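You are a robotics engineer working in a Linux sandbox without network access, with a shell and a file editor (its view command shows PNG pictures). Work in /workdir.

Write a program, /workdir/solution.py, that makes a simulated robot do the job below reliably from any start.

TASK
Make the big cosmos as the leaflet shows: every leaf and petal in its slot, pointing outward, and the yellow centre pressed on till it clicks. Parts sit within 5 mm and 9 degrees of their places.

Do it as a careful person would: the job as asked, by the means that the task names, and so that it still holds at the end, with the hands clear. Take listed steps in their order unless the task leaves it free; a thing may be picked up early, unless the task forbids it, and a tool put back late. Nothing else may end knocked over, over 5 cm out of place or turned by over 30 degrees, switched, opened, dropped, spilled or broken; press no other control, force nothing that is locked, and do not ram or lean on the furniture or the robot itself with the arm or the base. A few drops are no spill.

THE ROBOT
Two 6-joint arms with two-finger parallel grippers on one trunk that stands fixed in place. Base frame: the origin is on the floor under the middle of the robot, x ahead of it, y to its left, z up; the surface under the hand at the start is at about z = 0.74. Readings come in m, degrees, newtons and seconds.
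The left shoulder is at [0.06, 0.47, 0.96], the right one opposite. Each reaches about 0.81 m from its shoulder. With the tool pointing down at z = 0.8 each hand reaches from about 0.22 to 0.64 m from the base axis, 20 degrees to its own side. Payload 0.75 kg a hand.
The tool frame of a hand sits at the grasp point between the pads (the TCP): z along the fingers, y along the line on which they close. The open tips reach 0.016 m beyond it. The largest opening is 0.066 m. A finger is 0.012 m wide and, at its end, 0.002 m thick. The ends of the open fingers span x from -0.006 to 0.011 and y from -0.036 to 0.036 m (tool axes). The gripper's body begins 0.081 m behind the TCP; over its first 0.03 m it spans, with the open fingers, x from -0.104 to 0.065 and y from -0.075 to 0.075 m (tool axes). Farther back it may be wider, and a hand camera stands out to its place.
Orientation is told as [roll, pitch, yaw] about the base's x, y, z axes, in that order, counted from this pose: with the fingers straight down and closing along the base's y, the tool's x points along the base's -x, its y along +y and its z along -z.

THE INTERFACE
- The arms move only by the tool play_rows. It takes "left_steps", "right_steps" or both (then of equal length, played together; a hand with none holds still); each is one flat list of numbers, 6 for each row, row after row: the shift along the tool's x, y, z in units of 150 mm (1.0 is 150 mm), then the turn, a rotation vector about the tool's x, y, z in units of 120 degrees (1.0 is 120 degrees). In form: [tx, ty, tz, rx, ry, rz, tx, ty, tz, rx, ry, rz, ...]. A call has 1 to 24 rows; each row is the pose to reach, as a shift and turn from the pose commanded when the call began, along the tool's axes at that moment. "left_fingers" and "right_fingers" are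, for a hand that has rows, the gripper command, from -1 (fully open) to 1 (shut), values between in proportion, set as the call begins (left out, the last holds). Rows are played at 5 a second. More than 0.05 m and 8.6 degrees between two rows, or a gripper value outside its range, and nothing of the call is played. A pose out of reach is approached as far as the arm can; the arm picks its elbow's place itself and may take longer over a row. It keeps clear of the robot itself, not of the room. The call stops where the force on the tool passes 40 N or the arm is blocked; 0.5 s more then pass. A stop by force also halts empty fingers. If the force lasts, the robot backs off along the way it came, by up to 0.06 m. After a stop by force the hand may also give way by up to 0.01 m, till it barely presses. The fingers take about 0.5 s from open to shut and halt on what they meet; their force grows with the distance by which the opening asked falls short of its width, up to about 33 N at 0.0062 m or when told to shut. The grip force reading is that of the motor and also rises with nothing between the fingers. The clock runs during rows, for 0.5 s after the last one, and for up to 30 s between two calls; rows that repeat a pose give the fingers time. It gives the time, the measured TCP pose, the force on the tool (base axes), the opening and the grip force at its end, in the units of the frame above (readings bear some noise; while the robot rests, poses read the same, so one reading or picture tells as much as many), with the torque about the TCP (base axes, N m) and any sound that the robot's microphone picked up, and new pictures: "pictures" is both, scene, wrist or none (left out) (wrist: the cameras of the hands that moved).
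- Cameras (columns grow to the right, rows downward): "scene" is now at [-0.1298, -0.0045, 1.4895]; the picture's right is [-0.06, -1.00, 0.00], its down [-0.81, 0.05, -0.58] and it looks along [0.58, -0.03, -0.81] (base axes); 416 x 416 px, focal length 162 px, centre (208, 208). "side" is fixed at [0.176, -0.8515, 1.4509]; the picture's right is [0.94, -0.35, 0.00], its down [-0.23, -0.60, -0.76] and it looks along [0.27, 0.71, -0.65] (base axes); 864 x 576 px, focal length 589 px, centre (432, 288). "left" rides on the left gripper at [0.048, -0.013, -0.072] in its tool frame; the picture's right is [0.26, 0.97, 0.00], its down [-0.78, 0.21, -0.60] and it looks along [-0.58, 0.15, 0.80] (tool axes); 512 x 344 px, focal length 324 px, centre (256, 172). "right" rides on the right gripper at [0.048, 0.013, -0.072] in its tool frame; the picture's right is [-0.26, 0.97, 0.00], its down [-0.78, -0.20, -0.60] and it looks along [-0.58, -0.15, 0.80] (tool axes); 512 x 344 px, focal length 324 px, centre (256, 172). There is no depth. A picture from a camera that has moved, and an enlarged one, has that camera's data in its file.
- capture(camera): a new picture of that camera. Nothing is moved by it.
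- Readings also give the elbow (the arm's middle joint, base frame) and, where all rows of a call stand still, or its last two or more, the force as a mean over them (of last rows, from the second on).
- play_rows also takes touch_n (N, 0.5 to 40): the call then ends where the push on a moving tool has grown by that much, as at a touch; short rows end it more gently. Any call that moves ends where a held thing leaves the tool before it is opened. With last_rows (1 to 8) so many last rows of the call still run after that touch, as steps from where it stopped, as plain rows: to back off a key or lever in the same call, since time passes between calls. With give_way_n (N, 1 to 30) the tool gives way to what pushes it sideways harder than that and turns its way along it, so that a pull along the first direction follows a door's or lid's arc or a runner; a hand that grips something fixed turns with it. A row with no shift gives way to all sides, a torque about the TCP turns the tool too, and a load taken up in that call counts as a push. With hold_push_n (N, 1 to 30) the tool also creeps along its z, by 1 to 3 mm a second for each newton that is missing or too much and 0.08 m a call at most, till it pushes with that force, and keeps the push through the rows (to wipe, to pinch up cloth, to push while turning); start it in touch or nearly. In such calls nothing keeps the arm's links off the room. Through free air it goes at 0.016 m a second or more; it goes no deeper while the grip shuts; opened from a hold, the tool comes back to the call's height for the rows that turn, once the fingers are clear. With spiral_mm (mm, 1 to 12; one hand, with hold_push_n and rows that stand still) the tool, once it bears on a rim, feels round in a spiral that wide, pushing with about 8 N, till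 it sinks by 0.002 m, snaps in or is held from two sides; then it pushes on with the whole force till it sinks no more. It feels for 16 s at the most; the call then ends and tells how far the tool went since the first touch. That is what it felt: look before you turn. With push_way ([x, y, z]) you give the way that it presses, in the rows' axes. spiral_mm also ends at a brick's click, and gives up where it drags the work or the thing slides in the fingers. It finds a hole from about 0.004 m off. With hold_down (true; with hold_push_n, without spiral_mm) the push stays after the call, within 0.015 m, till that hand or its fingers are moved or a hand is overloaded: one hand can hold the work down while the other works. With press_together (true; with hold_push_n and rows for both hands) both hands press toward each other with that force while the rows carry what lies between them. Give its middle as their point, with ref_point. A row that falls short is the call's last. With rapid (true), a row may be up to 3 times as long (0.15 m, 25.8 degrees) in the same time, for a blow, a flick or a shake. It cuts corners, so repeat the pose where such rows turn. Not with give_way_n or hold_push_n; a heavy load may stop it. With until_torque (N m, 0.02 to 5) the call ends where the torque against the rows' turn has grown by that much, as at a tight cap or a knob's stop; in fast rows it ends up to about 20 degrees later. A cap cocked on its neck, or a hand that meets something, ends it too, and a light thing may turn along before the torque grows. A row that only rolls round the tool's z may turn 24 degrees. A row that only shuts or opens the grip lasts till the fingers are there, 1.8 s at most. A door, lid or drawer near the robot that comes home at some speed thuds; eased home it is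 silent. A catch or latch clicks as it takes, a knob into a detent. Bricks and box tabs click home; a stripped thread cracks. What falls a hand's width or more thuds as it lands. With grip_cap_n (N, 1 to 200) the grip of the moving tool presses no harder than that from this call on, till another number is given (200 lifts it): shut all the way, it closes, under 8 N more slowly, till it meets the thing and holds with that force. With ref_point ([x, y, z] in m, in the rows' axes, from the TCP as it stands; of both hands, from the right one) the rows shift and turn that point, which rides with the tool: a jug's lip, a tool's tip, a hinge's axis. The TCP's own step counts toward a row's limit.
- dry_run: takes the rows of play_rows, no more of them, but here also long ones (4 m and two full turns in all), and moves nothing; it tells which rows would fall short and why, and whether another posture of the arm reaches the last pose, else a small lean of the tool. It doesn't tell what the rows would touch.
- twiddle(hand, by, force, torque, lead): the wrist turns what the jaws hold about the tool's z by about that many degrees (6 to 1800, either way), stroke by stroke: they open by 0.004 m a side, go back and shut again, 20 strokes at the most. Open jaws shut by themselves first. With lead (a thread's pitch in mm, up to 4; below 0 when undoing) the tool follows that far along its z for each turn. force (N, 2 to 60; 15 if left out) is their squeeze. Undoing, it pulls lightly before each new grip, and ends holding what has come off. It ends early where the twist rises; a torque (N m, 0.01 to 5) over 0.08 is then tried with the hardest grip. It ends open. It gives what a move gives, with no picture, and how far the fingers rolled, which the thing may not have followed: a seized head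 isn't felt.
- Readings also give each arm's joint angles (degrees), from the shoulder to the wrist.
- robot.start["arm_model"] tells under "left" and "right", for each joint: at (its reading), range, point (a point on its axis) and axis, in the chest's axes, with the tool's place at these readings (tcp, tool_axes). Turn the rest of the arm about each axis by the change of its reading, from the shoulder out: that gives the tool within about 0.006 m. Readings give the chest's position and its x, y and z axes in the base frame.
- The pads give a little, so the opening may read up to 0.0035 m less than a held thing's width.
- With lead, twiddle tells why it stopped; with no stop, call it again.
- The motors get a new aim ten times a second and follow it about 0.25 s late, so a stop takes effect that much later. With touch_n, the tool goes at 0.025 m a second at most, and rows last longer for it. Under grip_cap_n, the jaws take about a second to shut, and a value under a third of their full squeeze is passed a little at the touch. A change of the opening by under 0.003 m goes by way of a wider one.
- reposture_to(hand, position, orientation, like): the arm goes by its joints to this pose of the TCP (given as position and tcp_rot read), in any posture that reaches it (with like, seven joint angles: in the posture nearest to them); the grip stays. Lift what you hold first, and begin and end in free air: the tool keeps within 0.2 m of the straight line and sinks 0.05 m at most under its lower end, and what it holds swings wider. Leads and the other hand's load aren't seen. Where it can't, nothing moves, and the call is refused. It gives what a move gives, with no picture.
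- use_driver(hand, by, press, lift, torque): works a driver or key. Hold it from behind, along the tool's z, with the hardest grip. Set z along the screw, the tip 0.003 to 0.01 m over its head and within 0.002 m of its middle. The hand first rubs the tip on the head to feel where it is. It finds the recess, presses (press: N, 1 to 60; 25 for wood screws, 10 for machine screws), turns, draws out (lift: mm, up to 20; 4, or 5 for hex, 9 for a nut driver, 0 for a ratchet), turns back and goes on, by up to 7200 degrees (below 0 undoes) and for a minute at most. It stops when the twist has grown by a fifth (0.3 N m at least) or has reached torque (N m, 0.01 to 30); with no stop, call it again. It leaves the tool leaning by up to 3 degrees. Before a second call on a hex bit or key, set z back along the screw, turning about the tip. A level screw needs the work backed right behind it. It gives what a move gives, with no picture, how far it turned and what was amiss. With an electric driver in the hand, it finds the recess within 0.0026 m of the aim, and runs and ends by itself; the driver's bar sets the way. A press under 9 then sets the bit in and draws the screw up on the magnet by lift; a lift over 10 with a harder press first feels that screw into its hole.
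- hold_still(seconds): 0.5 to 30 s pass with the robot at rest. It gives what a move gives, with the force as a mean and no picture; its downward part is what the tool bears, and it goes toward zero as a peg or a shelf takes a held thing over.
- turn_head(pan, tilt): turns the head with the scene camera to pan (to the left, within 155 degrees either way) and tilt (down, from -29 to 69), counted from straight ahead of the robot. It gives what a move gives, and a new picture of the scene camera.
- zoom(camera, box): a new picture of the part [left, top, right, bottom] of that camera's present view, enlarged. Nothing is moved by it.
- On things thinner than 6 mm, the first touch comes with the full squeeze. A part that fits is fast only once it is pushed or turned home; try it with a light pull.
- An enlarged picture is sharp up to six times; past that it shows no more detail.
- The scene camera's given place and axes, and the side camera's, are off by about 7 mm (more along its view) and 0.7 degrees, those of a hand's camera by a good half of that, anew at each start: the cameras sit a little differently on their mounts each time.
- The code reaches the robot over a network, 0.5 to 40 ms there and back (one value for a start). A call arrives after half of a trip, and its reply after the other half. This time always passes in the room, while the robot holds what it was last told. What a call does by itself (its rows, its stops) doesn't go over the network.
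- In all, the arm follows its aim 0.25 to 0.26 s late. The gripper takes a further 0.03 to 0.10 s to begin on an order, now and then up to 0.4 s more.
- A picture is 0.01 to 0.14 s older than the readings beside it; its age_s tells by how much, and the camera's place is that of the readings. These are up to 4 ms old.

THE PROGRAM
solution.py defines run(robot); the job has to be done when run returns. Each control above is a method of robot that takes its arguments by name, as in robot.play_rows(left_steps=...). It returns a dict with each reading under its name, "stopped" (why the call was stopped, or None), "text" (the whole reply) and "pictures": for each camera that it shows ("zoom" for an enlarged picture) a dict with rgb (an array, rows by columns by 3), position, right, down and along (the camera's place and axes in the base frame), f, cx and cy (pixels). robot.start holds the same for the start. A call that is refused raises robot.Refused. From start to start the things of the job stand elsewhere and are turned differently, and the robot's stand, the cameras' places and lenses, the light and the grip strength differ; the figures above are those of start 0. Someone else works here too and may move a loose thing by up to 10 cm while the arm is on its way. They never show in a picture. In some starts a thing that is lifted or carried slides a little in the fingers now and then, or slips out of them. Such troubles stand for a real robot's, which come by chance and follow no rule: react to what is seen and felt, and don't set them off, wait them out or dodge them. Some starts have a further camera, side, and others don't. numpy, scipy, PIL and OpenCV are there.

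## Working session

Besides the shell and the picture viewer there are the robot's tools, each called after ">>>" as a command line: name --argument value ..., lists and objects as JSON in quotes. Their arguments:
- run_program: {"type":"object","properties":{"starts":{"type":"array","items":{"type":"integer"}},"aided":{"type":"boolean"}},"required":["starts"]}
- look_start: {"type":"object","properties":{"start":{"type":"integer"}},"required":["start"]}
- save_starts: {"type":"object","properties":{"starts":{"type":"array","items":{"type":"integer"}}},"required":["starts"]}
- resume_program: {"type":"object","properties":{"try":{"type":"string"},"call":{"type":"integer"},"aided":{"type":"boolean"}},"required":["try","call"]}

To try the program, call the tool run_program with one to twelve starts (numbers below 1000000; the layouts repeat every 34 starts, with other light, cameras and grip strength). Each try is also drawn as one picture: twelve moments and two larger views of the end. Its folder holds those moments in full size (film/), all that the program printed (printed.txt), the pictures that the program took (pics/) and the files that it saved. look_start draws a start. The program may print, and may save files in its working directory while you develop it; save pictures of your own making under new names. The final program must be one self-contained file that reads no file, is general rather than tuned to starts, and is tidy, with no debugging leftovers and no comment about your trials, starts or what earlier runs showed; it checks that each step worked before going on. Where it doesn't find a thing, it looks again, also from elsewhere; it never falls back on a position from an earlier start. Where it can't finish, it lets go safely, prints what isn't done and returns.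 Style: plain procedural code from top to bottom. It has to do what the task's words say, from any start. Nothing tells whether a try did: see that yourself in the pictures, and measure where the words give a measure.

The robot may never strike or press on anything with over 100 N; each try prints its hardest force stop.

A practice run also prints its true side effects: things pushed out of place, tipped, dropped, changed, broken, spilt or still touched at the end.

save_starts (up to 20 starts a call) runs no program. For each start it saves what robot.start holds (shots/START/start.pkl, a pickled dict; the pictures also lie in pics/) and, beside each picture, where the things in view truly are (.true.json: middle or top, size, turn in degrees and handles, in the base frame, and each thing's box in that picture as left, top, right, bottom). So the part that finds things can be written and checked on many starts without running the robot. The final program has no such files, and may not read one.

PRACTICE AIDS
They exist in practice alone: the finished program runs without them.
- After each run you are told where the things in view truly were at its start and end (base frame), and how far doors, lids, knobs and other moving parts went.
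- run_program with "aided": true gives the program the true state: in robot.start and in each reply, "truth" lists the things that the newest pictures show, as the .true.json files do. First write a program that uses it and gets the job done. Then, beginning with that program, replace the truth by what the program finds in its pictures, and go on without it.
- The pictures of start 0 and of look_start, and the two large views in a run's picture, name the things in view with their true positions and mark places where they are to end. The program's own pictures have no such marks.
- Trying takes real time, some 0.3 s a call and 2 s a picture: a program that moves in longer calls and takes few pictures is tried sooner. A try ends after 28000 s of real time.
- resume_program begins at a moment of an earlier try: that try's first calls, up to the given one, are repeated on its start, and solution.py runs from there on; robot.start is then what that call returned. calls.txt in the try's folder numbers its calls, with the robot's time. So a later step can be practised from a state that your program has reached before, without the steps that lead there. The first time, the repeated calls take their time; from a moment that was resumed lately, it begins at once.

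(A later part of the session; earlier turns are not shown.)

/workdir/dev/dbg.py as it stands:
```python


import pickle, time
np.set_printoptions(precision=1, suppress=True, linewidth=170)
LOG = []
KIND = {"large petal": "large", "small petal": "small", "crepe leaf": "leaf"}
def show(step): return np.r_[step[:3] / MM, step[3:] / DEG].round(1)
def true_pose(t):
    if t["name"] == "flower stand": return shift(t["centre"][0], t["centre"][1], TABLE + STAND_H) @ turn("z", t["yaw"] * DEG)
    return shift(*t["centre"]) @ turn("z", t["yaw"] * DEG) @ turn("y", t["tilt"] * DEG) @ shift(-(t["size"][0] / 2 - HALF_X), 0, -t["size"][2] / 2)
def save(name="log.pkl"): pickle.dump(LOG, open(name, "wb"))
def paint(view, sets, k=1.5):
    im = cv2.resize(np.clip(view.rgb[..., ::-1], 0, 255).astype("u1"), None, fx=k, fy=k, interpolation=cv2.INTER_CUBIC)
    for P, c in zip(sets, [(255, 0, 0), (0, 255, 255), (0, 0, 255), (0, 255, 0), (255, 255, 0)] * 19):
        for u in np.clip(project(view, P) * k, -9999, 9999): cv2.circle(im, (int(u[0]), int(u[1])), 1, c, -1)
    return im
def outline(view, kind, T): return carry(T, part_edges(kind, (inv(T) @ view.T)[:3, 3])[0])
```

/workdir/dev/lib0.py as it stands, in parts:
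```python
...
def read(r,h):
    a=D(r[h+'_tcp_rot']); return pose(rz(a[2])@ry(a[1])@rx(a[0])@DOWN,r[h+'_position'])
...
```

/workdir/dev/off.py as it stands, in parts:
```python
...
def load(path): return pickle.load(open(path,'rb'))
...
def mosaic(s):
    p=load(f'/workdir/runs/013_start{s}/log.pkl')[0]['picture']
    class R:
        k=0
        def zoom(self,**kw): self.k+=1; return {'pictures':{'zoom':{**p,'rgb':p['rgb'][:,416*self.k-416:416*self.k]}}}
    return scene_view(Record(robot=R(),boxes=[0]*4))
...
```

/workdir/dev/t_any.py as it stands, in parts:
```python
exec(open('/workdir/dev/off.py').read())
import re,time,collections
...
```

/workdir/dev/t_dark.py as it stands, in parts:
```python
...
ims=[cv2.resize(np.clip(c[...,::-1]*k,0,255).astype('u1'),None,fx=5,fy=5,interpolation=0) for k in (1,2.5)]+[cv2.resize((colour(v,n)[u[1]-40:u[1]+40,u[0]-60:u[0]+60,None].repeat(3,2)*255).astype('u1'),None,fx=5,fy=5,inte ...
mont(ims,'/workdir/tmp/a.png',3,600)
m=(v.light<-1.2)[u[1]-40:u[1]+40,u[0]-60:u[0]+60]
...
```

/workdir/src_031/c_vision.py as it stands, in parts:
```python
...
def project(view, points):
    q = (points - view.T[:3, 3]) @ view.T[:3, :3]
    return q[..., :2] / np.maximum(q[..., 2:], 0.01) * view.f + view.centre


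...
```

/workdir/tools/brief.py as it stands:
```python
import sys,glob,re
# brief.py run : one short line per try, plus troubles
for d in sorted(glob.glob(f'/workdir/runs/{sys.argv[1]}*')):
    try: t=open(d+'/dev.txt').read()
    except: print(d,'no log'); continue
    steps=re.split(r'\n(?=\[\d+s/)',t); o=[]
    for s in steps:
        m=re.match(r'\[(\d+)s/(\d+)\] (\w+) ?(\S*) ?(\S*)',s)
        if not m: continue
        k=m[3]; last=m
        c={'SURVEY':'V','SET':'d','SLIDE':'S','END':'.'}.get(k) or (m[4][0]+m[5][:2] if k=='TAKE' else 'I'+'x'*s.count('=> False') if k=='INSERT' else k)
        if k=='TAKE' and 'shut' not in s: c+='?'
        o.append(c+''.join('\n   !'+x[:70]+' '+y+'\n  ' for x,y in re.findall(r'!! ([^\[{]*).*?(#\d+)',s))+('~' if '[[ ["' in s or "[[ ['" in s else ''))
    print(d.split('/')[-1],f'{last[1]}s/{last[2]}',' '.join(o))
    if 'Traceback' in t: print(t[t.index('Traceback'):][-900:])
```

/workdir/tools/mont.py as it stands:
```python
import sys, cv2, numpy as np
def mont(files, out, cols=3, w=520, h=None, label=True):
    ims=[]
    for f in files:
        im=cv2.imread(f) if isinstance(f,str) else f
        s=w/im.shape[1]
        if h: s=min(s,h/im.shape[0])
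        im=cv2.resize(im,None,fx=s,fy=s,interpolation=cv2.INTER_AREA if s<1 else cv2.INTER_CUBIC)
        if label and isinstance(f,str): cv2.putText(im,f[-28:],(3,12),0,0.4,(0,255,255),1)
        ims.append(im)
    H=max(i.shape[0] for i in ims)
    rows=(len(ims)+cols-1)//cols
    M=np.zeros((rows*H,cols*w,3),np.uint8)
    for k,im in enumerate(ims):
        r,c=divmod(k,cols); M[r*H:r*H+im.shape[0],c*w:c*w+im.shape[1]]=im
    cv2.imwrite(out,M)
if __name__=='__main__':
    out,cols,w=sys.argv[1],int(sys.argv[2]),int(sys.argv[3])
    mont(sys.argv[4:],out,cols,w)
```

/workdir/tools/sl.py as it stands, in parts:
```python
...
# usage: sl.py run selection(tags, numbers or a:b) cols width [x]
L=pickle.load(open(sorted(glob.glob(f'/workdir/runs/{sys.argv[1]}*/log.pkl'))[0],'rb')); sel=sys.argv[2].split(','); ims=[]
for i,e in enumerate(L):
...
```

>>> run_program --starts '[69,72,74,86,84,37,41,43,45,47,49,53]'

```text
start 69: the program ran to its end; ended at 3485 s after 2041 calls; force stops 7, the hardest at 55 N; side effects: none; picture: runs/031_start69/film.png
truly, at the start (base frame, m): flower stand middle [0.445, 0.056, 0.816], turned 81.0 degrees; large petal middle [0.34, 0.436, 0.767], turned -1.0 degrees; large petal middle [0.338, 0.366, 0.767], turned -1.0 degrees; large petal middle [0.337, 0.296, 0.767], turned -1.0 degrees; large petal middle [0.335, 0.226, 0.767], turned -1.0 degrees; large petal middle [0.565, 0.51, 0.742], turned 93.0 degrees; large petal middle [0.525, 0.399, 0.742], turned -149.0 degrees; large petal middle [0.478, 0.294, 0.767], turned -1.0 degrees; large petal middle [0.483, 0.2, 0.752], turned -175.0 degrees; small petal middle [0.311, 0.135, 0.742], turned -13.0 degrees; small petal middle [0.34, -0.115, 0.752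], turned 155.0 degrees; small petal middle [0.316, 0.046, 0.742], turned -56.0 degrees; small petal middle [0.608, -0.173, 0.742], turned 88.0 degrees; small petal middle [0.34, -0.373, 0.742], turned 51.0 degrees; crepe leaf middle [0.58, 0.01, 0.742], turned -94.0 degrees; crepe leaf middle [0.507, -0.411, 0.742], turned -123.0 degrees
truly, at the end (base frame, m): flower stand middle [0.426, 0.054, 0.816], turned -167.0 degrees; large petal middle [0.34, 0.035, 0.872], turned -167.0 degrees; large petal middle [0.379, -0.02, 0.872], turned -122.0 degrees; large petal middle [0.445, -0.032, 0.872], turned -77.0 degrees; large petal middle [0.351, 0.101, 0.872], turned 148.0 degrees; large petal middle [0.407, 0.141, 0.872], turned 103.0 degrees; large petal middle [0.513, 0.074, 0.872], turned 13.0 degrees; large petal middle [0.501, 0.007, 0.872], turned -32.0 degrees; large petal middle [0.473, 0.129, 0.872], turned 58.0 degrees; small petal middle [0.383, 0.028, 0.877], turned -149.0 degrees; small petal middle [0.437, 0.005, 0.877], turned -77.0 degrees; small petal middle [0.388, 0.088, 0.877], turned 139.0 degrees; small petal middle [0.477, 0.049, 0.877], turned -5.0 degrees; small petal middle [0.447, 0.101, 0.877], turned 67.0 degrees; crepe leaf middle [0.514, 0.111, 0.781], turned 33.0 degrees; crepe leaf middle [0.323, 0.068, 0.781], turned 173.0 degrees
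something is in the left hand's way
the leaf part is not in the hand as it should be
the right arm was stopped: stopped in row 6 (right hand): the held thing left the tool; the commanded pose is now the measured one
something is in the right hand's way
something is in the right hand's way
something is in the right hand's way
something is in the right hand's way
the leaf part is not in the hand as it should be
the right arm was stopped: stopped in row 6 (right hand): the held thing left the tool; the commanded pose is now the measured one
the right arm was stopped: stopped in row 2 (right hand): the held thing left the tool; the commanded pose is now the measured one
the right arm was stopped: stopped in row 2 (right hand): the force on the tool passed its limit at 55 N (the readings are from after the stop); the commanded pose is now the measured one
the right arm was stopped: stopped in row 6 (right hand): the held thing left the tool; the commanded pose is now the measured one
something is in the right hand's way
the right arm was stopped: stopped in row 2 (right hand): the force on the tool passed its limit at 47 N (the readings are from after the stop); the commanded pose is now the measured one
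the right arm was stopped: stopped in row 2 (right hand): the force on the tool passed its limit at 40 N (the readings are from after the stop); the commanded pose is now the measured one
the right arm was stopped: stopped in row 1 (right hand): the force on the tool passed its limit at 44 N (the readings are from after the stop); the commanded pose is now the measured one
something is in the right hand's way
the right arm was stopped: stopped in row 2 (right hand): the force on the tool passed its limit at 48 N (the readings are from after the stop); the commanded pose is now the measured one
the leaf part is not in the hand as it should be
the right arm was stopped: stopped in row 21 (right hand): the held thing left the tool; the commanded pose is now the measured one
the right arm was stopped: stopped in row 1 (right hand): the force on the tool passed its limit at 44 N (the readings are from after the stop); the commanded pose is now the measured one
the right arm was stopped: stopped in row 1 (right hand): the force on the tool passed its limit at 45 N (the readings are from after the stop); the commanded pose is now the measured one

start 72: the program ran to its end; ended at 1344 s after 905 calls; force stops 0; side effects: none; picture: runs/031_start72/film.png
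truly, at the start (base frame, m): flower stand middle [0.495, -0.007, 0.816], turned -48.0 degrees; large petal middle [0.325, 0.465, 0.742], turned -32.0 degrees; large petal middle [0.345, 0.312, 0.767], turned 0.0 degrees; large petal middle [0.345, 0.242, 0.767], turned 0.0 degrees; large petal middle [0.345, 0.172, 0.767], turned 0.0 degrees; large petal middle [0.517, 0.392, 0.767], turned 8.0 degrees; large petal middle [0.527, 0.323, 0.767], turned 8.0 degrees; large petal middle [0.537, 0.254, 0.767], turned 8.0 degrees; large petal middle [0.547, 0.184, 0.767], turned 8.0 degrees; small petal middle [0.351, -0.076, 0.742], turned -32.0 degrees; small petal middle [0.385, -0.436, 0.742], turned -81.0 degrees; small petal middle [0.303, 0.065, 0.742], turned 90.0 degrees; small petal middle [0.281, -0.238, 0.743], turned 72.0 degrees; small petal middle [0.301, -0.448, 0.742], turned -73.0 degrees; crepe leaf middle [0.48, -0.326, 0.744], turned -111.0 degrees; crepe leaf middle [0.514, -0.171, 0.742], turned 58.0 degrees
truly, at the end (base frame, m): flower stand middle [0.4, -0.036, 0.816], turned -41.0 degrees; large petal middle [0.394, 0.052, 0.872], turned 94.0 degrees; large petal middle [0.342, -0.103, 0.872], turned -131.0 degrees; large petal middle [0.333, 0.021, 0.872], turned 139.0 degrees; large petal middle [0.467, -0.094, 0.872], turned -41.0 degrees; large petal middle [0.488, -0.03, 0.872], turned 4.0 degrees; large petal middle [0.458, 0.03, 0.872], turned 49.0 degrees; large petal middle [0.406, -0.125, 0.872], turned -86.0 degrees; large petal middle [0.312, -0.043, 0.872], turned -176.0 degrees; small petal middle [0.396, -0.087, 0.877], turned -95.0 degrees; small petal middle [0.433, 0.002, 0.877], turned 49.0 degrees; small petal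 middle [0.447, -0.056, 0.877], turned -23.0 degrees; small petal middle [0.374, 0.007, 0.877], turned 121.0 degrees; small petal middle [0.351, -0.048, 0.877], turned -167.0 degrees; crepe leaf middle [0.303, 0.001, 0.781], turned 159.0 degrees; crepe leaf middle [0.451, -0.127, 0.781], turned -61.0 degrees
something is in the right hand's way
something is in the right hand's way

start 74: the program ran to its end; ended at 1219 s after 832 calls; force stops 0; side effects: none; picture: runs/031_start74/film.png
truly, at the start (base frame, m): flower stand middle [0.501, 0.092, 0.816], turned 144.0 degrees; large petal middle [0.335, 0.459, 0.752], turned -153.0 degrees; large petal middle [0.315, 0.141, 0.742], turned 154.0 degrees; large petal middle [0.344, 0.359, 0.767], turned 4.0 degrees; large petal middle [0.348, 0.289, 0.767], turned 4.0 degrees; large petal middle [0.551, 0.528, 0.752], turned -140.0 degrees; large petal middle [0.549, 0.399, 0.767], turned 8.0 degrees; large petal middle [0.559, 0.33, 0.767], turned 8.0 degrees; large petal middle [0.569, 0.26, 0.767], turned 8.0 degrees; small petal middle [0.326, -0.061, 0.772], turned 9.0 degrees; small petal middle [0.303, 0.04, 0.742], turned 168.0 degrees; small petal middle [0.347, -0.144, 0.752], turned 172.0 degrees; small petal middle [0.409, -0.353, 0.742], turned 99.0 degrees; small petal middle [0.559, -0.193, 0.742], turned -129.0 degrees; crepe leaf middle [0.677, -0.123, 0.742], turned -83.0 degrees; crepe leaf middle [0.312, -0.402, 0.742], turned -132.0 degrees
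truly, at the end (base frame, m): flower stand middle [0.344, 0.097, 0.816], turned 156.0 degrees; large petal middle [0.381, 0.178, 0.872], turned 66.0 degrees; large petal middle [0.375, 0.014, 0.872], turned -69.0 degrees; large petal middle [0.425, 0.06, 0.872], turned -24.0 degrees; large petal middle [0.313, 0.18, 0.872], turned 111.0 degrees; large petal middle [0.264, 0.133, 0.872], turned 156.0 degrees; large petal middle [0.427, 0.128, 0.872], turned 21.0 degrees; large petal middle [0.307, 0.017, 0.872], turned -114.0 degrees; large petal middle [0.261, 0.066, 0.872], turned -159.0 degrees; small petal middle [0.323, 0.051, 0.877], turned -114.0 degrees; small petal middle [0.294, 0.102, 0.877], turned 174.0 degrees; small petal middle [0.334, 0.147, 0.877], turned 102.0 degrees; small petal middle [0.388, 0.122, 0.877], turned 29.0 degrees; small petal middle [0.381, 0.063, 0.877], turned -42.0 degrees; crepe leaf middle [0.448, 0.089, 0.781], turned -4.0 degrees; crepe leaf middle [0.27, 0.17, 0.781], turned 135.0 degrees
the leaf part is not in the hand as it should be

start 86: the program ran to its end; ended at 1270 s after 901 calls; force stops 0; side effects: none; picture: runs/031_start86/film.png
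truly, at the start (base frame, m): flower stand middle [0.572, 0.191, 0.816], turned -4.0 degrees; large petal middle [0.363, 0.516, 0.752], turned 47.0 degrees; large petal middle [0.386, 0.203, 0.742], turned 166.0 degrees; large petal middle [0.408, 0.097, 0.742], turned -165.0 degrees; large petal middle [0.346, 0.32, 0.75], turned -57.0 degrees; large petal middle [0.615, 0.593, 0.742], turned -132.0 degrees; large petal middle [0.512, 0.488, 0.767], turned -6.0 degrees; large petal middle [0.505, 0.419, 0.767], turned -6.0 degrees; large petal middle [0.498, 0.349, 0.767], turned -6.0 degrees; small petal middle [0.38, -0.003, 0.772], turned 5.0 degrees; small petal middle [0.462, -0.013, 0.742], turned 105.0 degrees; small petal middle [0.388, -0.103, 0.772], turned 5.0 degrees; small petal middle [0.516, -0.33, 0.742], turned -107.0 degrees; small petal middle [0.439, -0.35, 0.742], turned -70.0 degrees; crepe leaf middle [0.589, -0.16, 0.742], turned -154.0 degrees; crepe leaf middle [0.546, 0.035, 0.742], turned -133.0 degrees
truly, at the end (base frame, m): flower stand middle [0.601, 0.349, 0.816], turned -41.0 degrees; large petal middle [0.607, 0.261, 0.872], turned -86.0 degrees; large petal middle [0.668, 0.292, 0.872], turned -41.0 degrees; large petal middle [0.512, 0.343, 0.872], turned -176.0 degrees; large petal middle [0.689, 0.356, 0.872], turned 4.0 degrees; large petal middle [0.543, 0.282, 0.872], turned -131.0 degrees; large petal middle [0.534, 0.407, 0.872], turned 139.0 degrees; large petal middle [0.594, 0.437, 0.872], turned 94.0 degrees; large petal middle [0.659, 0.416, 0.872], turned 49.0 degrees; small petal middle [0.647, 0.33, 0.877], turned -23.0 degrees; small petal middle [0.634, 0.387, 0.877], turned 49.0 degrees; small petal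 middle [0.596, 0.299, 0.877], turned -95.0 degrees; small petal middle [0.574, 0.392, 0.877], turned 121.0 degrees; small petal middle [0.551, 0.337, 0.877], turned -167.0 degrees; crepe leaf middle [0.651, 0.258, 0.781], turned -61.0 degrees; crepe leaf middle [0.503, 0.386, 0.781], turned 159.0 degrees

start 84: the program ran to its end; ended at 1635 s after 1188 calls; force stops 0; side effects: none; picture: runs/031_start84/film.png
truly, at the start (base frame, m): flower stand middle [0.612, -0.052, 0.816], turned 170.0 degrees; large petal middle [0.45, 0.401, 0.767], turned 0.0 degrees; large petal middle [0.45, 0.331, 0.767], turned 0.0 degrees; large petal middle [0.45, 0.261, 0.767], turned 0.0 degrees; large petal middle [0.45, 0.191, 0.767], turned 0.0 degrees; large petal middle [0.584, 0.39, 0.767], turned 0.0 degrees; large petal middle [0.584, 0.32, 0.767], turned 0.0 degrees; large petal middle [0.584, 0.25, 0.767], turned 0.0 degrees; large petal middle [0.641, 0.135, 0.742], turned 134.0 degrees; small petal middle [0.447, 0.011, 0.742], turned 64.0 degrees; small petal middle [0.402, -0.481, 0.742], turned -91.0 degrees; small petal middle [0.455, 0.09, 0.743], turned -109.0 degrees; small petal middle [0.704, -0.33, 0.742], turned 159.0 degrees; small petal middle [0.442, -0.342, 0.772], turned -1.0 degrees; crepe leaf middle [0.537, -0.217, 0.752], turned -60.0 degrees; crepe leaf middle [0.471, -0.491, 0.742], turned -117.0 degrees
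truly, at the end (base frame, m): flower stand middle [0.471, 0.033, 0.816], turned 135.0 degrees; large petal middle [0.408, -0.029, 0.872], turned -135.0 degrees; large petal middle [0.383, 0.034, 0.872], turned 180.0 degrees; large petal middle [0.472, 0.121, 0.872], turned 90.0 degrees; large petal middle [0.559, 0.033, 0.872], turned 0.0 degrees; large petal middle [0.534, 0.095, 0.872], turned 45.0 degrees; large petal middle [0.47, -0.055, 0.872], turned -90.0 degrees; large petal middle [0.409, 0.096, 0.872], turned 135.0 degrees; large petal middle [0.533, -0.03, 0.872], turned -45.0 degrees; small petal middle [0.521, 0.04, 0.877], turned 8.0 degrees; small petal middle [0.426, 0.056, 0.877], turned 153.0 degrees; small petal middle [0.479, 0.083, 0.877], turned 81.0 degrees; small petal middle [0.493, -0.013, 0.878], turned -63.0 degrees; small petal middle [0.435, -0.003, 0.877], turned -136.0 degrees; crepe leaf middle [0.428, 0.128, 0.781], turned 115.0 degrees; crepe leaf middle [0.565, -0.012, 0.781], turned -25.0 degrees
the fingers missed the large part
the left arm was stopped: stopped in row 8 (left hand): the held thing left the tool; the commanded pose is now the measured one
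something is in the left hand's way
something is in the right hand's way
something is in the right hand's way

start 37: the program ran to its end; ended at 1232 s after 853 calls; force stops 0; side effects: none; picture: runs/031_start37/film.png
truly, at the start (base frame, m): flower stand middle [0.484, 0.022, 0.816], turned -89.0 degrees; large petal middle [0.336, 0.47, 0.742], turned 37.0 degrees; large petal middle [0.343, 0.31, 0.767], turned 3.0 degrees; large petal middle [0.347, 0.24, 0.767], turned 3.0 degrees; large petal middle [0.339, -0.019, 0.742], turned -113.0 degrees; large petal middle [0.597, 0.363, 0.742], turned 3.0 degrees; large petal middle [0.484, 0.32, 0.767], turned 0.0 degrees; large petal middle [0.484, 0.25, 0.767], turned 0.0 degrees; large petal middle [0.485, 0.157, 0.752], turned 172.0 degrees; small petal middle [0.298, -0.137, 0.752], turned -73.0 degrees; small petal middle [0.45, -0.11, 0.742], turned 13.0 degrees; small petal middle [0.619, -0.112, 0.742], turned -15.0 degrees; small petal middle [0.591, -0.208, 0.742], turned -55.0 degrees; small petal middle [0.554, -0.283, 0.742], turned 121.0 degrees; crepe leaf middle [0.451, -0.241, 0.77], turned -11.0 degrees; crepe leaf middle [0.563, -0.44, 0.742], turned -78.0 degrees
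truly, at the end (base frame, m): flower stand middle [0.421, 0.021, 0.816], turned 107.0 degrees; large petal middle [0.446, -0.064, 0.872], turned -73.0 degrees; large petal middle [0.379, -0.057, 0.872], turned -118.0 degrees; large petal middle [0.499, -0.021, 0.872], turned -28.0 degrees; large petal middle [0.506, 0.047, 0.872], turned 17.0 degrees; large petal middle [0.344, 0.063, 0.872], turned 152.0 degrees; large petal middle [0.463, 0.099, 0.872], turned 62.0 degrees; large petal middle [0.396, 0.106, 0.872], turned 107.0 degrees; large petal middle [0.337, -0.004, 0.872], turned -163.0 degrees; small petal middle [0.452, 0.061, 0.877], turned 53.0 degrees; small petal middle [0.393, 0.063, 0.877], turned 125.0 degrees; small petal middle [0.469, 0.004, 0.877], turned -19.0 degrees; small petal middle [0.42, -0.029, 0.877], turned -91.0 degrees; small petal middle [0.373, 0.007, 0.877], turned -163.0 degrees; crepe leaf middle [0.427, 0.125, 0.781], turned 87.0 degrees; crepe leaf middle [0.483, -0.063, 0.781], turned -53.0 degrees

start 41: the program ran to its end; ended at 1412 s after 967 calls; force stops 0; side effects: none; picture: runs/031_start41/film.png
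truly, at the start (base frame, m): flower stand middle [0.569, -0.1, 0.816], turned 3.0 degrees; large petal middle [0.354, 0.43, 0.745], turned -155.0 degrees; large petal middle [0.404, 0.32, 0.767], turned 0.0 degrees; large petal middle [0.404, 0.25, 0.767], turned 0.0 degrees; large petal middle [0.404, 0.18, 0.767], turned 0.0 degrees; large petal middle [0.61, 0.45, 0.742], turned 77.0 degrees; large petal middle [0.534, 0.32, 0.767], turned 0.0 degrees; large petal middle [0.435, 0.07, 0.742], turned -77.0 degrees; large petal middle [0.552, 0.186, 0.752], turned 157.0 degrees; small petal middle [0.306, -0.337, 0.742], turned 100.0 degrees; small petal middle [0.343, -0.242, 0.752], turned -13.0 degrees; small petal middle [0.407, -0.078, 0.742], turned 176.0 degrees; small petal middle [0.392, -0.3, 0.772], turned 0.0 degrees; small petal middle [0.365, -0.467, 0.742], turned -149.0 degrees; crepe leaf middle [0.625, -0.257, 0.742], turned 110.0 degrees; crepe leaf middle [0.471, -0.377, 0.752], turned 89.0 degrees
truly, at the end (base frame, m): flower stand middle [0.615, -0.306, 0.816], turned 17.0 degrees; large petal middle [0.699, -0.279, 0.872], turned 17.0 degrees; large petal middle [0.531, -0.333, 0.872], turned -163.0 degrees; large petal middle [0.588, -0.221, 0.872], turned 107.0 degrees; large petal middle [0.574, -0.384, 0.872], turned -118.0 degrees; large petal middle [0.642, -0.39, 0.872], turned -73.0 degrees; large petal middle [0.537, -0.265, 0.872], turned 153.0 degrees; large petal middle [0.693, -0.347, 0.872], turned -28.0 degrees; large petal middle [0.655, -0.227, 0.872], turned 62.0 degrees; small petal middle [0.564, -0.305, 0.877], turned 179.0 degrees; small petal middle [0.6, -0.257, 0.877], turned 108.0 degrees; small petal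 middle [0.599, -0.354, 0.877], turned -109.0 degrees; small petal middle [0.656, -0.277, 0.877], turned 35.0 degrees; small petal middle [0.656, -0.336, 0.877], turned -36.0 degrees; crepe leaf middle [0.719, -0.31, 0.781], turned -3.0 degrees; crepe leaf middle [0.532, -0.369, 0.781], turned -143.0 degrees
something is in the left hand's way

start 43: the program ran to its end; ended at 1359 s after 901 calls; force stops 0; side effects: none; picture: runs/031_start43/film.png
truly, at the start (base frame, m): flower stand middle [0.463, 0.0, 0.816], turned -90.0 degrees; large petal middle [0.335, 0.398, 0.767], turned 1.0 degrees; large petal middle [0.321, 0.073, 0.742], turned -73.0 degrees; large petal middle [0.338, 0.258, 0.767], turned 1.0 degrees; large petal middle [0.339, 0.188, 0.767], turned 1.0 degrees; large petal middle [0.539, 0.455, 0.742], turned -104.0 degrees; large petal middle [0.548, 0.285, 0.742], turned -101.0 degrees; large petal middle [0.456, 0.145, 0.745], turned -171.0 degrees; large petal middle [0.303, -0.057, 0.742], turned -57.0 degrees; small petal middle [0.627, -0.072, 0.742], turned 89.0 degrees; small petal middle [0.489, -0.468, 0.742], turned -151.0 degrees; small petal middle [0.339, -0.272, 0.772], turned -13.0 degrees; small petal middle [0.357, -0.178, 0.752], turned 162.0 degrees; small petal middle [0.317, -0.369, 0.772], turned -13.0 degrees; crepe leaf middle [0.565, -0.237, 0.742], turned -120.0 degrees; crepe leaf middle [0.33, -0.459, 0.742], turned 7.0 degrees
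truly, at the end (base frame, m): flower stand middle [0.414, -0.041, 0.816], turned 122.0 degrees; large petal middle [0.339, -0.088, 0.872], turned -148.0 degrees; large petal middle [0.328, -0.021, 0.872], turned 167.0 degrees; large petal middle [0.461, -0.116, 0.872], turned -58.0 degrees; large petal middle [0.367, 0.034, 0.872], turned 122.0 degrees; large petal middle [0.433, 0.045, 0.872], turned 77.0 degrees; large petal middle [0.489, 0.006, 0.872], turned 32.0 degrees; large petal middle [0.5, -0.061, 0.872], turned -13.0 degrees; large petal middle [0.394, -0.127, 0.872], turned -103.0 degrees; small petal middle [0.464, -0.045, 0.877], turned -4.0 degrees; small petal middle [0.371, -0.068, 0.877], turned -148.0 degrees; small petal middle [0.426, -0.09, 0.877], turned -76.0 degrees; small petal middle [0.432, 0.006, 0.877], turned 68.0 degrees; small petal middle [0.375, -0.009, 0.877], turned 140.0 degrees; crepe leaf middle [0.496, -0.105, 0.781], turned -38.0 degrees; crepe leaf middle [0.392, 0.061, 0.781], turned 102.0 degrees
the stand is not where it was seen

start 45: the program ran to its end; ended at 1944 s after 1214 calls; force stops 0; side effects: none; picture: runs/031_start45/film.png
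truly, at the start (base frame, m): flower stand middle [0.558, -0.142, 0.816], turned -99.0 degrees; large petal middle [0.389, 0.212, 0.767], turned 3.0 degrees; large petal middle [0.392, 0.142, 0.767], turned 3.0 degrees; large petal middle [0.396, 0.072, 0.767], turned 3.0 degrees; large petal middle [0.35, -0.217, 0.742], turned 166.0 degrees; large petal middle [0.636, 0.138, 0.742], turned -87.0 degrees; large petal middle [0.595, 0.263, 0.742], turned 100.0 degrees; large petal middle [0.527, 0.128, 0.767], turned 1.0 degrees; large petal middle [0.528, 0.058, 0.767], turned 1.0 degrees; small petal middle [0.317, -0.32, 0.742], turned -109.0 degrees; small petal middle [0.37, -0.088, 0.742], turned 119.0 degrees; small petal middle [0.463, -0.285, 0.742], turned 65.0 degrees; small petal middle [0.697, -0.283, 0.742], turned 41.0 degrees; small petal middle [0.489, -0.629, 0.742], turned 168.0 degrees; crepe leaf middle [0.543, -0.45, 0.77], turned 15.0 degrees; crepe leaf middle [0.589, -0.27, 0.742], turned -5.0 degrees
truly, at the end (base frame, m): flower stand middle [0.468, -0.157, 0.816], turned 97.0 degrees; large petal middle [0.479, -0.244, 0.872], turned -83.0 degrees; large petal middle [0.555, -0.145, 0.872], turned 7.0 degrees; large petal middle [0.456, -0.069, 0.872], turned 97.0 degrees; large petal middle [0.398, -0.103, 0.872], turned 142.0 degrees; large petal middle [0.414, -0.227, 0.872], turned -128.0 degrees; large petal middle [0.538, -0.211, 0.872], turned -38.0 degrees; large petal middle [0.522, -0.087, 0.872], turned 52.0 degrees; large petal middle [0.38, -0.167, 0.872], turned -173.0 degrees; small petal middle [0.512, -0.181, 0.877], turned -29.0 degrees; small petal middle [0.446, -0.111, 0.877], turned 115.0 degrees; small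 petal middle [0.417, -0.163, 0.877], turned -173.0 degrees; small petal middle [0.458, -0.206, 0.877], turned -101.0 degrees; small petal middle [0.505, -0.122, 0.877], turned 43.0 degrees; crepe leaf middle [0.49, -0.055, 0.781], turned 77.0 degrees; crepe leaf middle [0.515, -0.249, 0.781], turned -63.0 degrees
the left arm was stopped: stopped in row 11 (left hand): the held thing left the tool; the commanded pose is now the measured one

start 47: the program ran to its end; ended at 1273 s after 937 calls; force stops 0; side effects: none; picture: runs/031_start47/film.png
truly, at the start (base frame, m): flower stand middle [0.525, -0.088, 0.816], turned 169.0 degrees; large petal middle [0.369, -0.064, 0.742], turned -87.0 degrees; large petal middle [0.339, 0.232, 0.752], turned 86.0 degrees; large petal middle [0.345, 0.377, 0.745], turned 23.0 degrees; large petal middle [0.41, 0.134, 0.767], turned 1.0 degrees; large petal middle [0.544, 0.364, 0.767], turned 1.0 degrees; large petal middle [0.545, 0.294, 0.767], turned 1.0 degrees; large petal middle [0.546, 0.224, 0.767], turned 1.0 degrees; large petal middle [0.531, 0.093, 0.742], turned -148.0 degrees; small petal middle [0.319, -0.336, 0.742], turned -114.0 degrees; small petal middle [0.392, -0.25, 0.772], turned 0.0 degrees; small petal middle [0.583, -0.221, 0.742], turned -165.0 degrees; small petal middle [0.401, -0.373, 0.752], turned -126.0 degrees; small petal middle [0.345, -0.493, 0.742], turned -88.0 degrees; crepe leaf middle [0.517, -0.481, 0.742], turned 9.0 degrees; crepe leaf middle [0.718, -0.269, 0.742], turned 137.0 degrees
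truly, at the end (base frame, m): flower stand middle [0.46, -0.095, 0.816], turned -8.0 degrees; large petal middle [0.39, -0.149, 0.872], turned -143.0 degrees; large petal middle [0.407, -0.025, 0.872], turned 127.0 degrees; large petal middle [0.514, -0.165, 0.872], turned -53.0 degrees; large petal middle [0.531, -0.042, 0.872], turned 37.0 degrees; large petal middle [0.373, -0.084, 0.872], turned 172.0 degrees; large petal middle [0.548, -0.107, 0.872], turned -8.0 degrees; large petal middle [0.448, -0.183, 0.872], turned -98.0 degrees; large petal middle [0.472, -0.008, 0.872], turned 82.0 degrees; small petal middle [0.425, -0.132, 0.877], turned -134.0 degrees; small petal middle [0.415, -0.073, 0.877], turned 154.0 degrees; small petal middle [0.51, -0.086, 0.877], turned 10.0 degrees; small petal middle [0.467, -0.045, 0.877], turned 82.0 degrees; small petal middle [0.484, -0.14, 0.877], turned -62.0 degrees; crepe leaf middle [0.553, -0.144, 0.781], turned -28.0 degrees; crepe leaf middle [0.359, -0.118, 0.781], turned -168.0 degrees

start 49: the program ran to its end; ended at 1681 s after 1115 calls; force stops 0; side effects: none; picture: runs/031_start49/film.png
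truly, at the start (base frame, m): flower stand middle [0.613, -0.051, 0.816], turned -111.0 degrees; large petal middle [0.457, 0.357, 0.767], turned 1.0 degrees; large petal middle [0.458, 0.287, 0.767], turned 1.0 degrees; large petal middle [0.459, 0.217, 0.767], turned 1.0 degrees; large petal middle [0.46, 0.147, 0.767], turned 1.0 degrees; large petal middle [0.67, 0.383, 0.742], turned -55.0 degrees; large petal middle [0.732, 0.257, 0.742], turned -86.0 degrees; large petal middle [0.444, 0.001, 0.742], turned -119.0 degrees; large petal middle [0.598, 0.142, 0.767], turned 0.0 degrees; small petal middle [0.461, -0.412, 0.744], turned 86.0 degrees; small petal middle [0.671, -0.53, 0.742], turned -70.0 degrees; small petal middle [0.457, -0.096, 0.742], turned 106.0 degrees; small petal middle [0.414, -0.329, 0.752], turned 14.0 degrees; small petal middle [0.519, -0.541, 0.742], turned -64.0 degrees; crepe leaf middle [0.647, -0.202, 0.742], turned 82.0 degrees; crepe leaf middle [0.596, -0.383, 0.744], turned 98.0 degrees
truly, at the end (base frame, m): flower stand middle [0.551, -0.173, 0.816], turned 174.0 degrees; large petal middle [0.54, -0.261, 0.872], turned -96.0 degrees; large petal middle [0.638, -0.183, 0.872], turned -6.0 degrees; large petal middle [0.495, -0.104, 0.872], turned 129.0 degrees; large petal middle [0.605, -0.243, 0.872], turned -51.0 degrees; large petal middle [0.463, -0.164, 0.872], turned 174.0 degrees; large petal middle [0.481, -0.228, 0.872], turned -141.0 degrees; large petal middle [0.56, -0.086, 0.872], turned 84.0 degrees; large petal middle [0.619, -0.118, 0.872], turned 39.0 degrees; small petal middle [0.525, -0.13, 0.877], turned 120.0 degrees; small petal middle [0.597, -0.194, 0.877], turned -24.0 degrees; small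 petal middle [0.501, -0.184, 0.877], turned -168.0 degrees; small petal middle [0.585, -0.136, 0.877], turned 48.0 degrees; small petal middle [0.545, -0.224, 0.877], turned -96.0 degrees; crepe leaf middle [0.457, -0.127, 0.781], turned 154.0 degrees; crepe leaf middle [0.652, -0.149, 0.781], turned 14.0 degrees
something is in the right hand's way
something is in the left hand's way

start 53: the program ran to its end; ended at 1259 s after 866 calls; force stops 0; side effects: none; picture: runs/031_start53/film.png
truly, at the start (base frame, m): flower stand middle [0.5, 0.045, 0.816], turned -84.0 degrees; large petal middle [0.356, 0.451, 0.767], turned -4.0 degrees; large petal middle [0.351, 0.381, 0.767], turned -4.0 degrees; large petal middle [0.346, 0.311, 0.767], turned -4.0 degrees; large petal middle [0.342, 0.241, 0.767], turned -4.0 degrees; large petal middle [0.467, 0.468, 0.752], turned -74.0 degrees; large petal middle [0.566, 0.205, 0.742], turned -78.0 degrees; large petal middle [0.587, 0.372, 0.742], turned 8.0 degrees; large petal middle [0.328, 0.134, 0.742], turned -145.0 degrees; small petal middle [0.307, 0.006, 0.742], turned 153.0 degrees; small petal middle [0.432, -0.106, 0.742], turned 67.0 degrees; small petal middle [0.345, -0.25, 0.752], turned -122.0 degrees; small petal middle [0.319, -0.405, 0.742], turned 142.0 degrees; small petal middle [0.336, -0.311, 0.772], turned 5.0 degrees; crepe leaf middle [0.558, -0.236, 0.742], turned -72.0 degrees; crepe leaf middle [0.443, -0.386, 0.752], turned 94.0 degrees
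truly, at the end (base frame, m): flower stand middle [0.416, 0.059, 0.816], turned 47.0 degrees; large petal middle [0.48, -0.002, 0.872], turned -43.0 degrees; large petal middle [0.413, 0.147, 0.872], turned 92.0 degrees; large petal middle [0.328, 0.056, 0.872], turned -178.0 degrees; large petal middle [0.356, -0.006, 0.872], turned -133.0 degrees; large petal middle [0.505, 0.061, 0.872], turned 2.0 degrees; large petal middle [0.477, 0.123, 0.872], turned 47.0 degrees; large petal middle [0.419, -0.03, 0.872], turned -88.0 degrees; large petal middle [0.352, 0.119, 0.872], turned 137.0 degrees; small petal middle [0.426, 0.009, 0.877], turned -79.0 degrees; small petal middle [0.372, 0.035, 0.877], turned -151.0 degrees; small petal middle [0.379, 0.094, 0.877], turned 137.0 degrees; small petal middle [0.467, 0.053, 0.877], turned -7.0 degrees; small petal middle [0.438, 0.105, 0.877], turned 65.0 degrees; crepe leaf middle [0.375, -0.037, 0.781], turned -113.0 degrees; crepe leaf middle [0.509, 0.106, 0.781], turned 27.0 degrees
the small part was lost from sight
```

```bash
cd /workdir; ls runs/031_start69 runs/031_start69/film; python tools/brief.py 031 | cut -c1-900
```

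```text
runs/031_start69:
calls.txt
dev.txt
film
film.png
log.pkl
pics
printed.txt
solution.py
states.pkl

runs/031_start69/film:
00_0s.png
01_67s.png
02_140s.png
03_310s.png
04_509s.png
05_816s.png
06_1143s.png
07_1419s.png
08_1764s.png
09_2422s.png
10_2983s.png
11_3485s.png
031_start37 1848s/1232 V rle I S V rle I V lla d lla d lla d lla d S V lla I lla I lla I lla I lla Ix lla I lla I lla I V rsm d S V rsm I rsm I rsm d S V rsm I rsm I rsm d~ S V rsm I V rce I~ V .
031_start41 1986s/1412 V rle I S V rle d rle Ixxx d rle I V S V rla I lla d rla I lla?
   !something is in the left hand's way  #105
   V lla d rla I lla d rla I lla d rla I lla d rla I lla d rla I lla d rla I V rsm I rsm I rsm Ix S V rsm I rsm Ixx V lce d rce I~ V .
031_start43 1971s/1359 V rle Ix d rle I
   !the stand is not where it was seen  #29
   V I S V rle d lle I V rla d lla? lla? lla d~ rce d lla? lla d~ S V lla Ixx lla I lla I lla I lla I rla I lla I lla Ix V rsm I rsm I rsm I rsm d rsm I rsm d V S V rsm I V rce I~ V .
031_start45 2606s/1944 V rle d rle I S V rle d rle I V rsm d rla I lla d V rla I rsm d S V rla I S V S V lla d rla I lla d rla I lla d rla d rla I lla d rla d rla I lla? lla d
   !the left arm was stopped: stopped in row 11 (left hand): the held thin #199
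   V S V S V S V rsm? rsm d S V S V lla d V SEARCH V V lla? lla d V rla d~ V rla I V S V rsm I rsm Ix rsm I rsm I rsm? rsm I V rce I~ V .
031_start47 1880s/1273 V rle d rle I S V rle d rle I V rla d lla d lla? lla d~ lla d S V lla I lla I rla I lla Ixx lla Ixx lla I lla I lla I V rsm d S V rsm Ixx rsm I rsm Ix rsm I rsm d S V rsm I V rce I~ V .
031_start49 2288s/1681 V rle?
   !something is in the right hand's way  #5
   V rle d rle Ixx SEARCH V V S V rle d rle? rle d rle I V rce d S V rsm d rla I lla d rla I lla d rla I lla d rla I lla d rla Ix lla?
   !something is in the left hand's way  #179
   V lla d rla I lla d rla I d rla I S V lla d rla I V rsm I rsm Ix rsm? rsm d~ rsm? rsm I S V rsm I rsm I V rce I~ V .
031_start53 1900s/1259 V rle Ixx S V rle I V lla I lsm d lla I lla I lla I lla Ix lla I lla I lla I V rsm d S V lsm I rsm I rsm Ixxxx d rsm?
   !the small part was lost from sight  #214
   V rsm I S V rsm I rsm d V lsm I V rce d rce I~ V .
031_start69 4277s/3485 V rle I d lle? lle?
   !something is in the left hand's way  #15
   V lle? rle
   !the leaf part is not in the hand as it should be  #22
   V d V rle d rle Ixx d
   !the right arm was stopped: stopped in row 6 (right hand): the held thi #54
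   V rle?
   !something is in the right hand's way  #60
   V S V rle? rle?
   !something is in the right hand's way  #70
   V rle?
   !something is in the right hand's way  #76
   V rle d V rle?
   !something is in the right hand's way  #87
   V SEARCH V V rle
   !the leaf part is not in the hand as it should be  #97
   V d V SEARCH V rle d S V rle Ixxxx d
   !the right arm was stopped: stopped in row 6 (right hand): the held thi #144
   V lle d S V lle I SEARCH V V rle?
   !the right arm was stopped: stopped in row 2 (right hand): the held thi #178
   V rle? rle? rle? rle? rle? rle?
   !the right arm was stopped: stopped in row 2 (right hand): the force on #188
   V SEARCH V V S V S V rle? rle? rle? rle d V rle d rle Ixx d
   !the right arm was stopped: stopped in row 6 (right hand): the held thi #234
   V rle?
   !something is in the right hand's way  #239
   V S V rle?
   !the right arm was stopped: stopped in row 2 (right hand): the force on #247
   V rle?
   !the right arm was stopped: stopped in row 2 (right hand): the force on #253
   V SEARCH V V rle?
   !the right arm was stopped: stopped in row 1 (right hand): the force on #261
   V SEARCH V V rle?
   !something is in the right hand's way  #269
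   V SEARCH V V rle?
   !the right arm was stopped: stopped in row 2 (right hand): the force on #278
   V SEARCH V V rle
   !the leaf part is not in the hand as it should be  #307
   V d
   !the right arm was stopped: stopped in row 21 (right hand): the held th #309
   V rle?
   !the right arm was stopped: stopped in row 1 (right hand): the force on #315
   V S V rle?
   !the right arm was stopped: stopped in row 1 (right hand): the force on #324
   V rle d rle I V lla d lsm d lsm d S V lla I lla I lla I lla Ixxxxx lla Ix lla I lla I lla I V S V lsm I lsm I S V rsm I d~ rsm I d rsm I rsm I d rsm d rsm Ix rsm d lsm d lsm I V S V rce I~ V .
031_start72 1996s/1344 V lla d S V rle d rle I SEARCH V V S V rle d rle I V lsm d lla d lla d lsm d S V lla I lla I lla I lla I lla I lla I lla I lla I V S V lsm Ix rsm?
   !something is in the right hand's way  #204
  ~ V rsm I lsm I rsm Ix rsm?
   !something is in the right hand's way  #248
  ~ V rsm d~ rsm I V rce I~ V .
031_start74 1826s/1219 V S V rle
   !the leaf part is not in the hand as it should be  #9
   V d V rle I S V rle d lle I V lsm d lla d lsm d lla d S V lla I lla I lla I lla I lla I lla I lla I SEARCH V lla I V lsm I rsm Ix lsm I S V rsm I rsm I V rce I~ V .
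031_start84 2279s/1635 V S V rle Ix S V rle Ix d rle Ixxx d rle I V lla d lla d lla d lsm d lsm d lla
   !the fingers missed the large part  #130
   V lla d S V lla I lla I lla I lla d
   !the left arm was stopped: stopped in row 8 (left hand): the held thing #184
   V lla Ixx lla d lla I lla I lla Ix lla Ixx V S V lsm?
   !something is in the left hand's way  #276
   V rsm I rsm I lsm I S V rsm d~ rsm I S V lsm I V S
   !something is in the right hand's way  #353
   V S
   !something is in the right hand's way  #357
   V rce I~ V .
031_start86 1894s/1270 V lle d lle Ixxx d lle I lla d~ S V rle d rle d lle I V lla Ixx lla I lla? lla I lla I lla I lla I lla I S V lla I V lsm Ix lsm I lsm I rsm d lsm I rsm d lsm I V rce d lce I~ V .
```

```bash
cd /workdir; cat > tools/ends.py <<'E'
import sys,glob,cv2,numpy as np,pickle
exec(open('/workdir/dev/off.py').read())
ims=[]
for d in sorted(glob.glob(f'/workdir/runs/{sys.argv[1]}*')):
    L=load(d+'/log.pkl'); e=[x for x in L if x['tag']=='survey'][-1]
    im=cv2.imdecode(e['jpg'],1); j=pickle.loads(e['job']); v=Record(T=e['T'],f=e['f'],centre=e['centre'])
    c=project(v,j['stand'][None,:3,3])[0].astype(int); r=130
    im=cv2.copyMakeBorder(im,r,r,r,r,0)[c[1]:c[1]+2*r,c[0]:c[0]+2*r].copy(); im=cv2.resize(im,(330,330))
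    cv2.putText(im,d.split('start')[-1],(3,18),0,.6,(0,0,255),2); ims.append(im)
while len(ims)%4: ims.append(0*ims[0])
cv2.imwrite('/workdir/tmp/a.png',np.vstack([np.hstack(ims[k:k+4]) for k in range(0,len(ims),4)]))
E
python tools/ends.py 031; grep -c snap runs/031_*/dev.txt
```

```text
runs/031_start37/dev.txt:1
runs/031_start41/dev.txt:1
runs/031_start43/dev.txt:1
runs/031_start45/dev.txt:1
runs/031_start47/dev.txt:1
runs/031_start49/dev.txt:1
runs/031_start53/dev.txt:1
runs/031_start69/dev.txt:1
runs/031_start72/dev.txt:1
runs/031_start74/dev.txt:1
runs/031_start84/dev.txt:1
runs/031_start86/dev.txt:1
```

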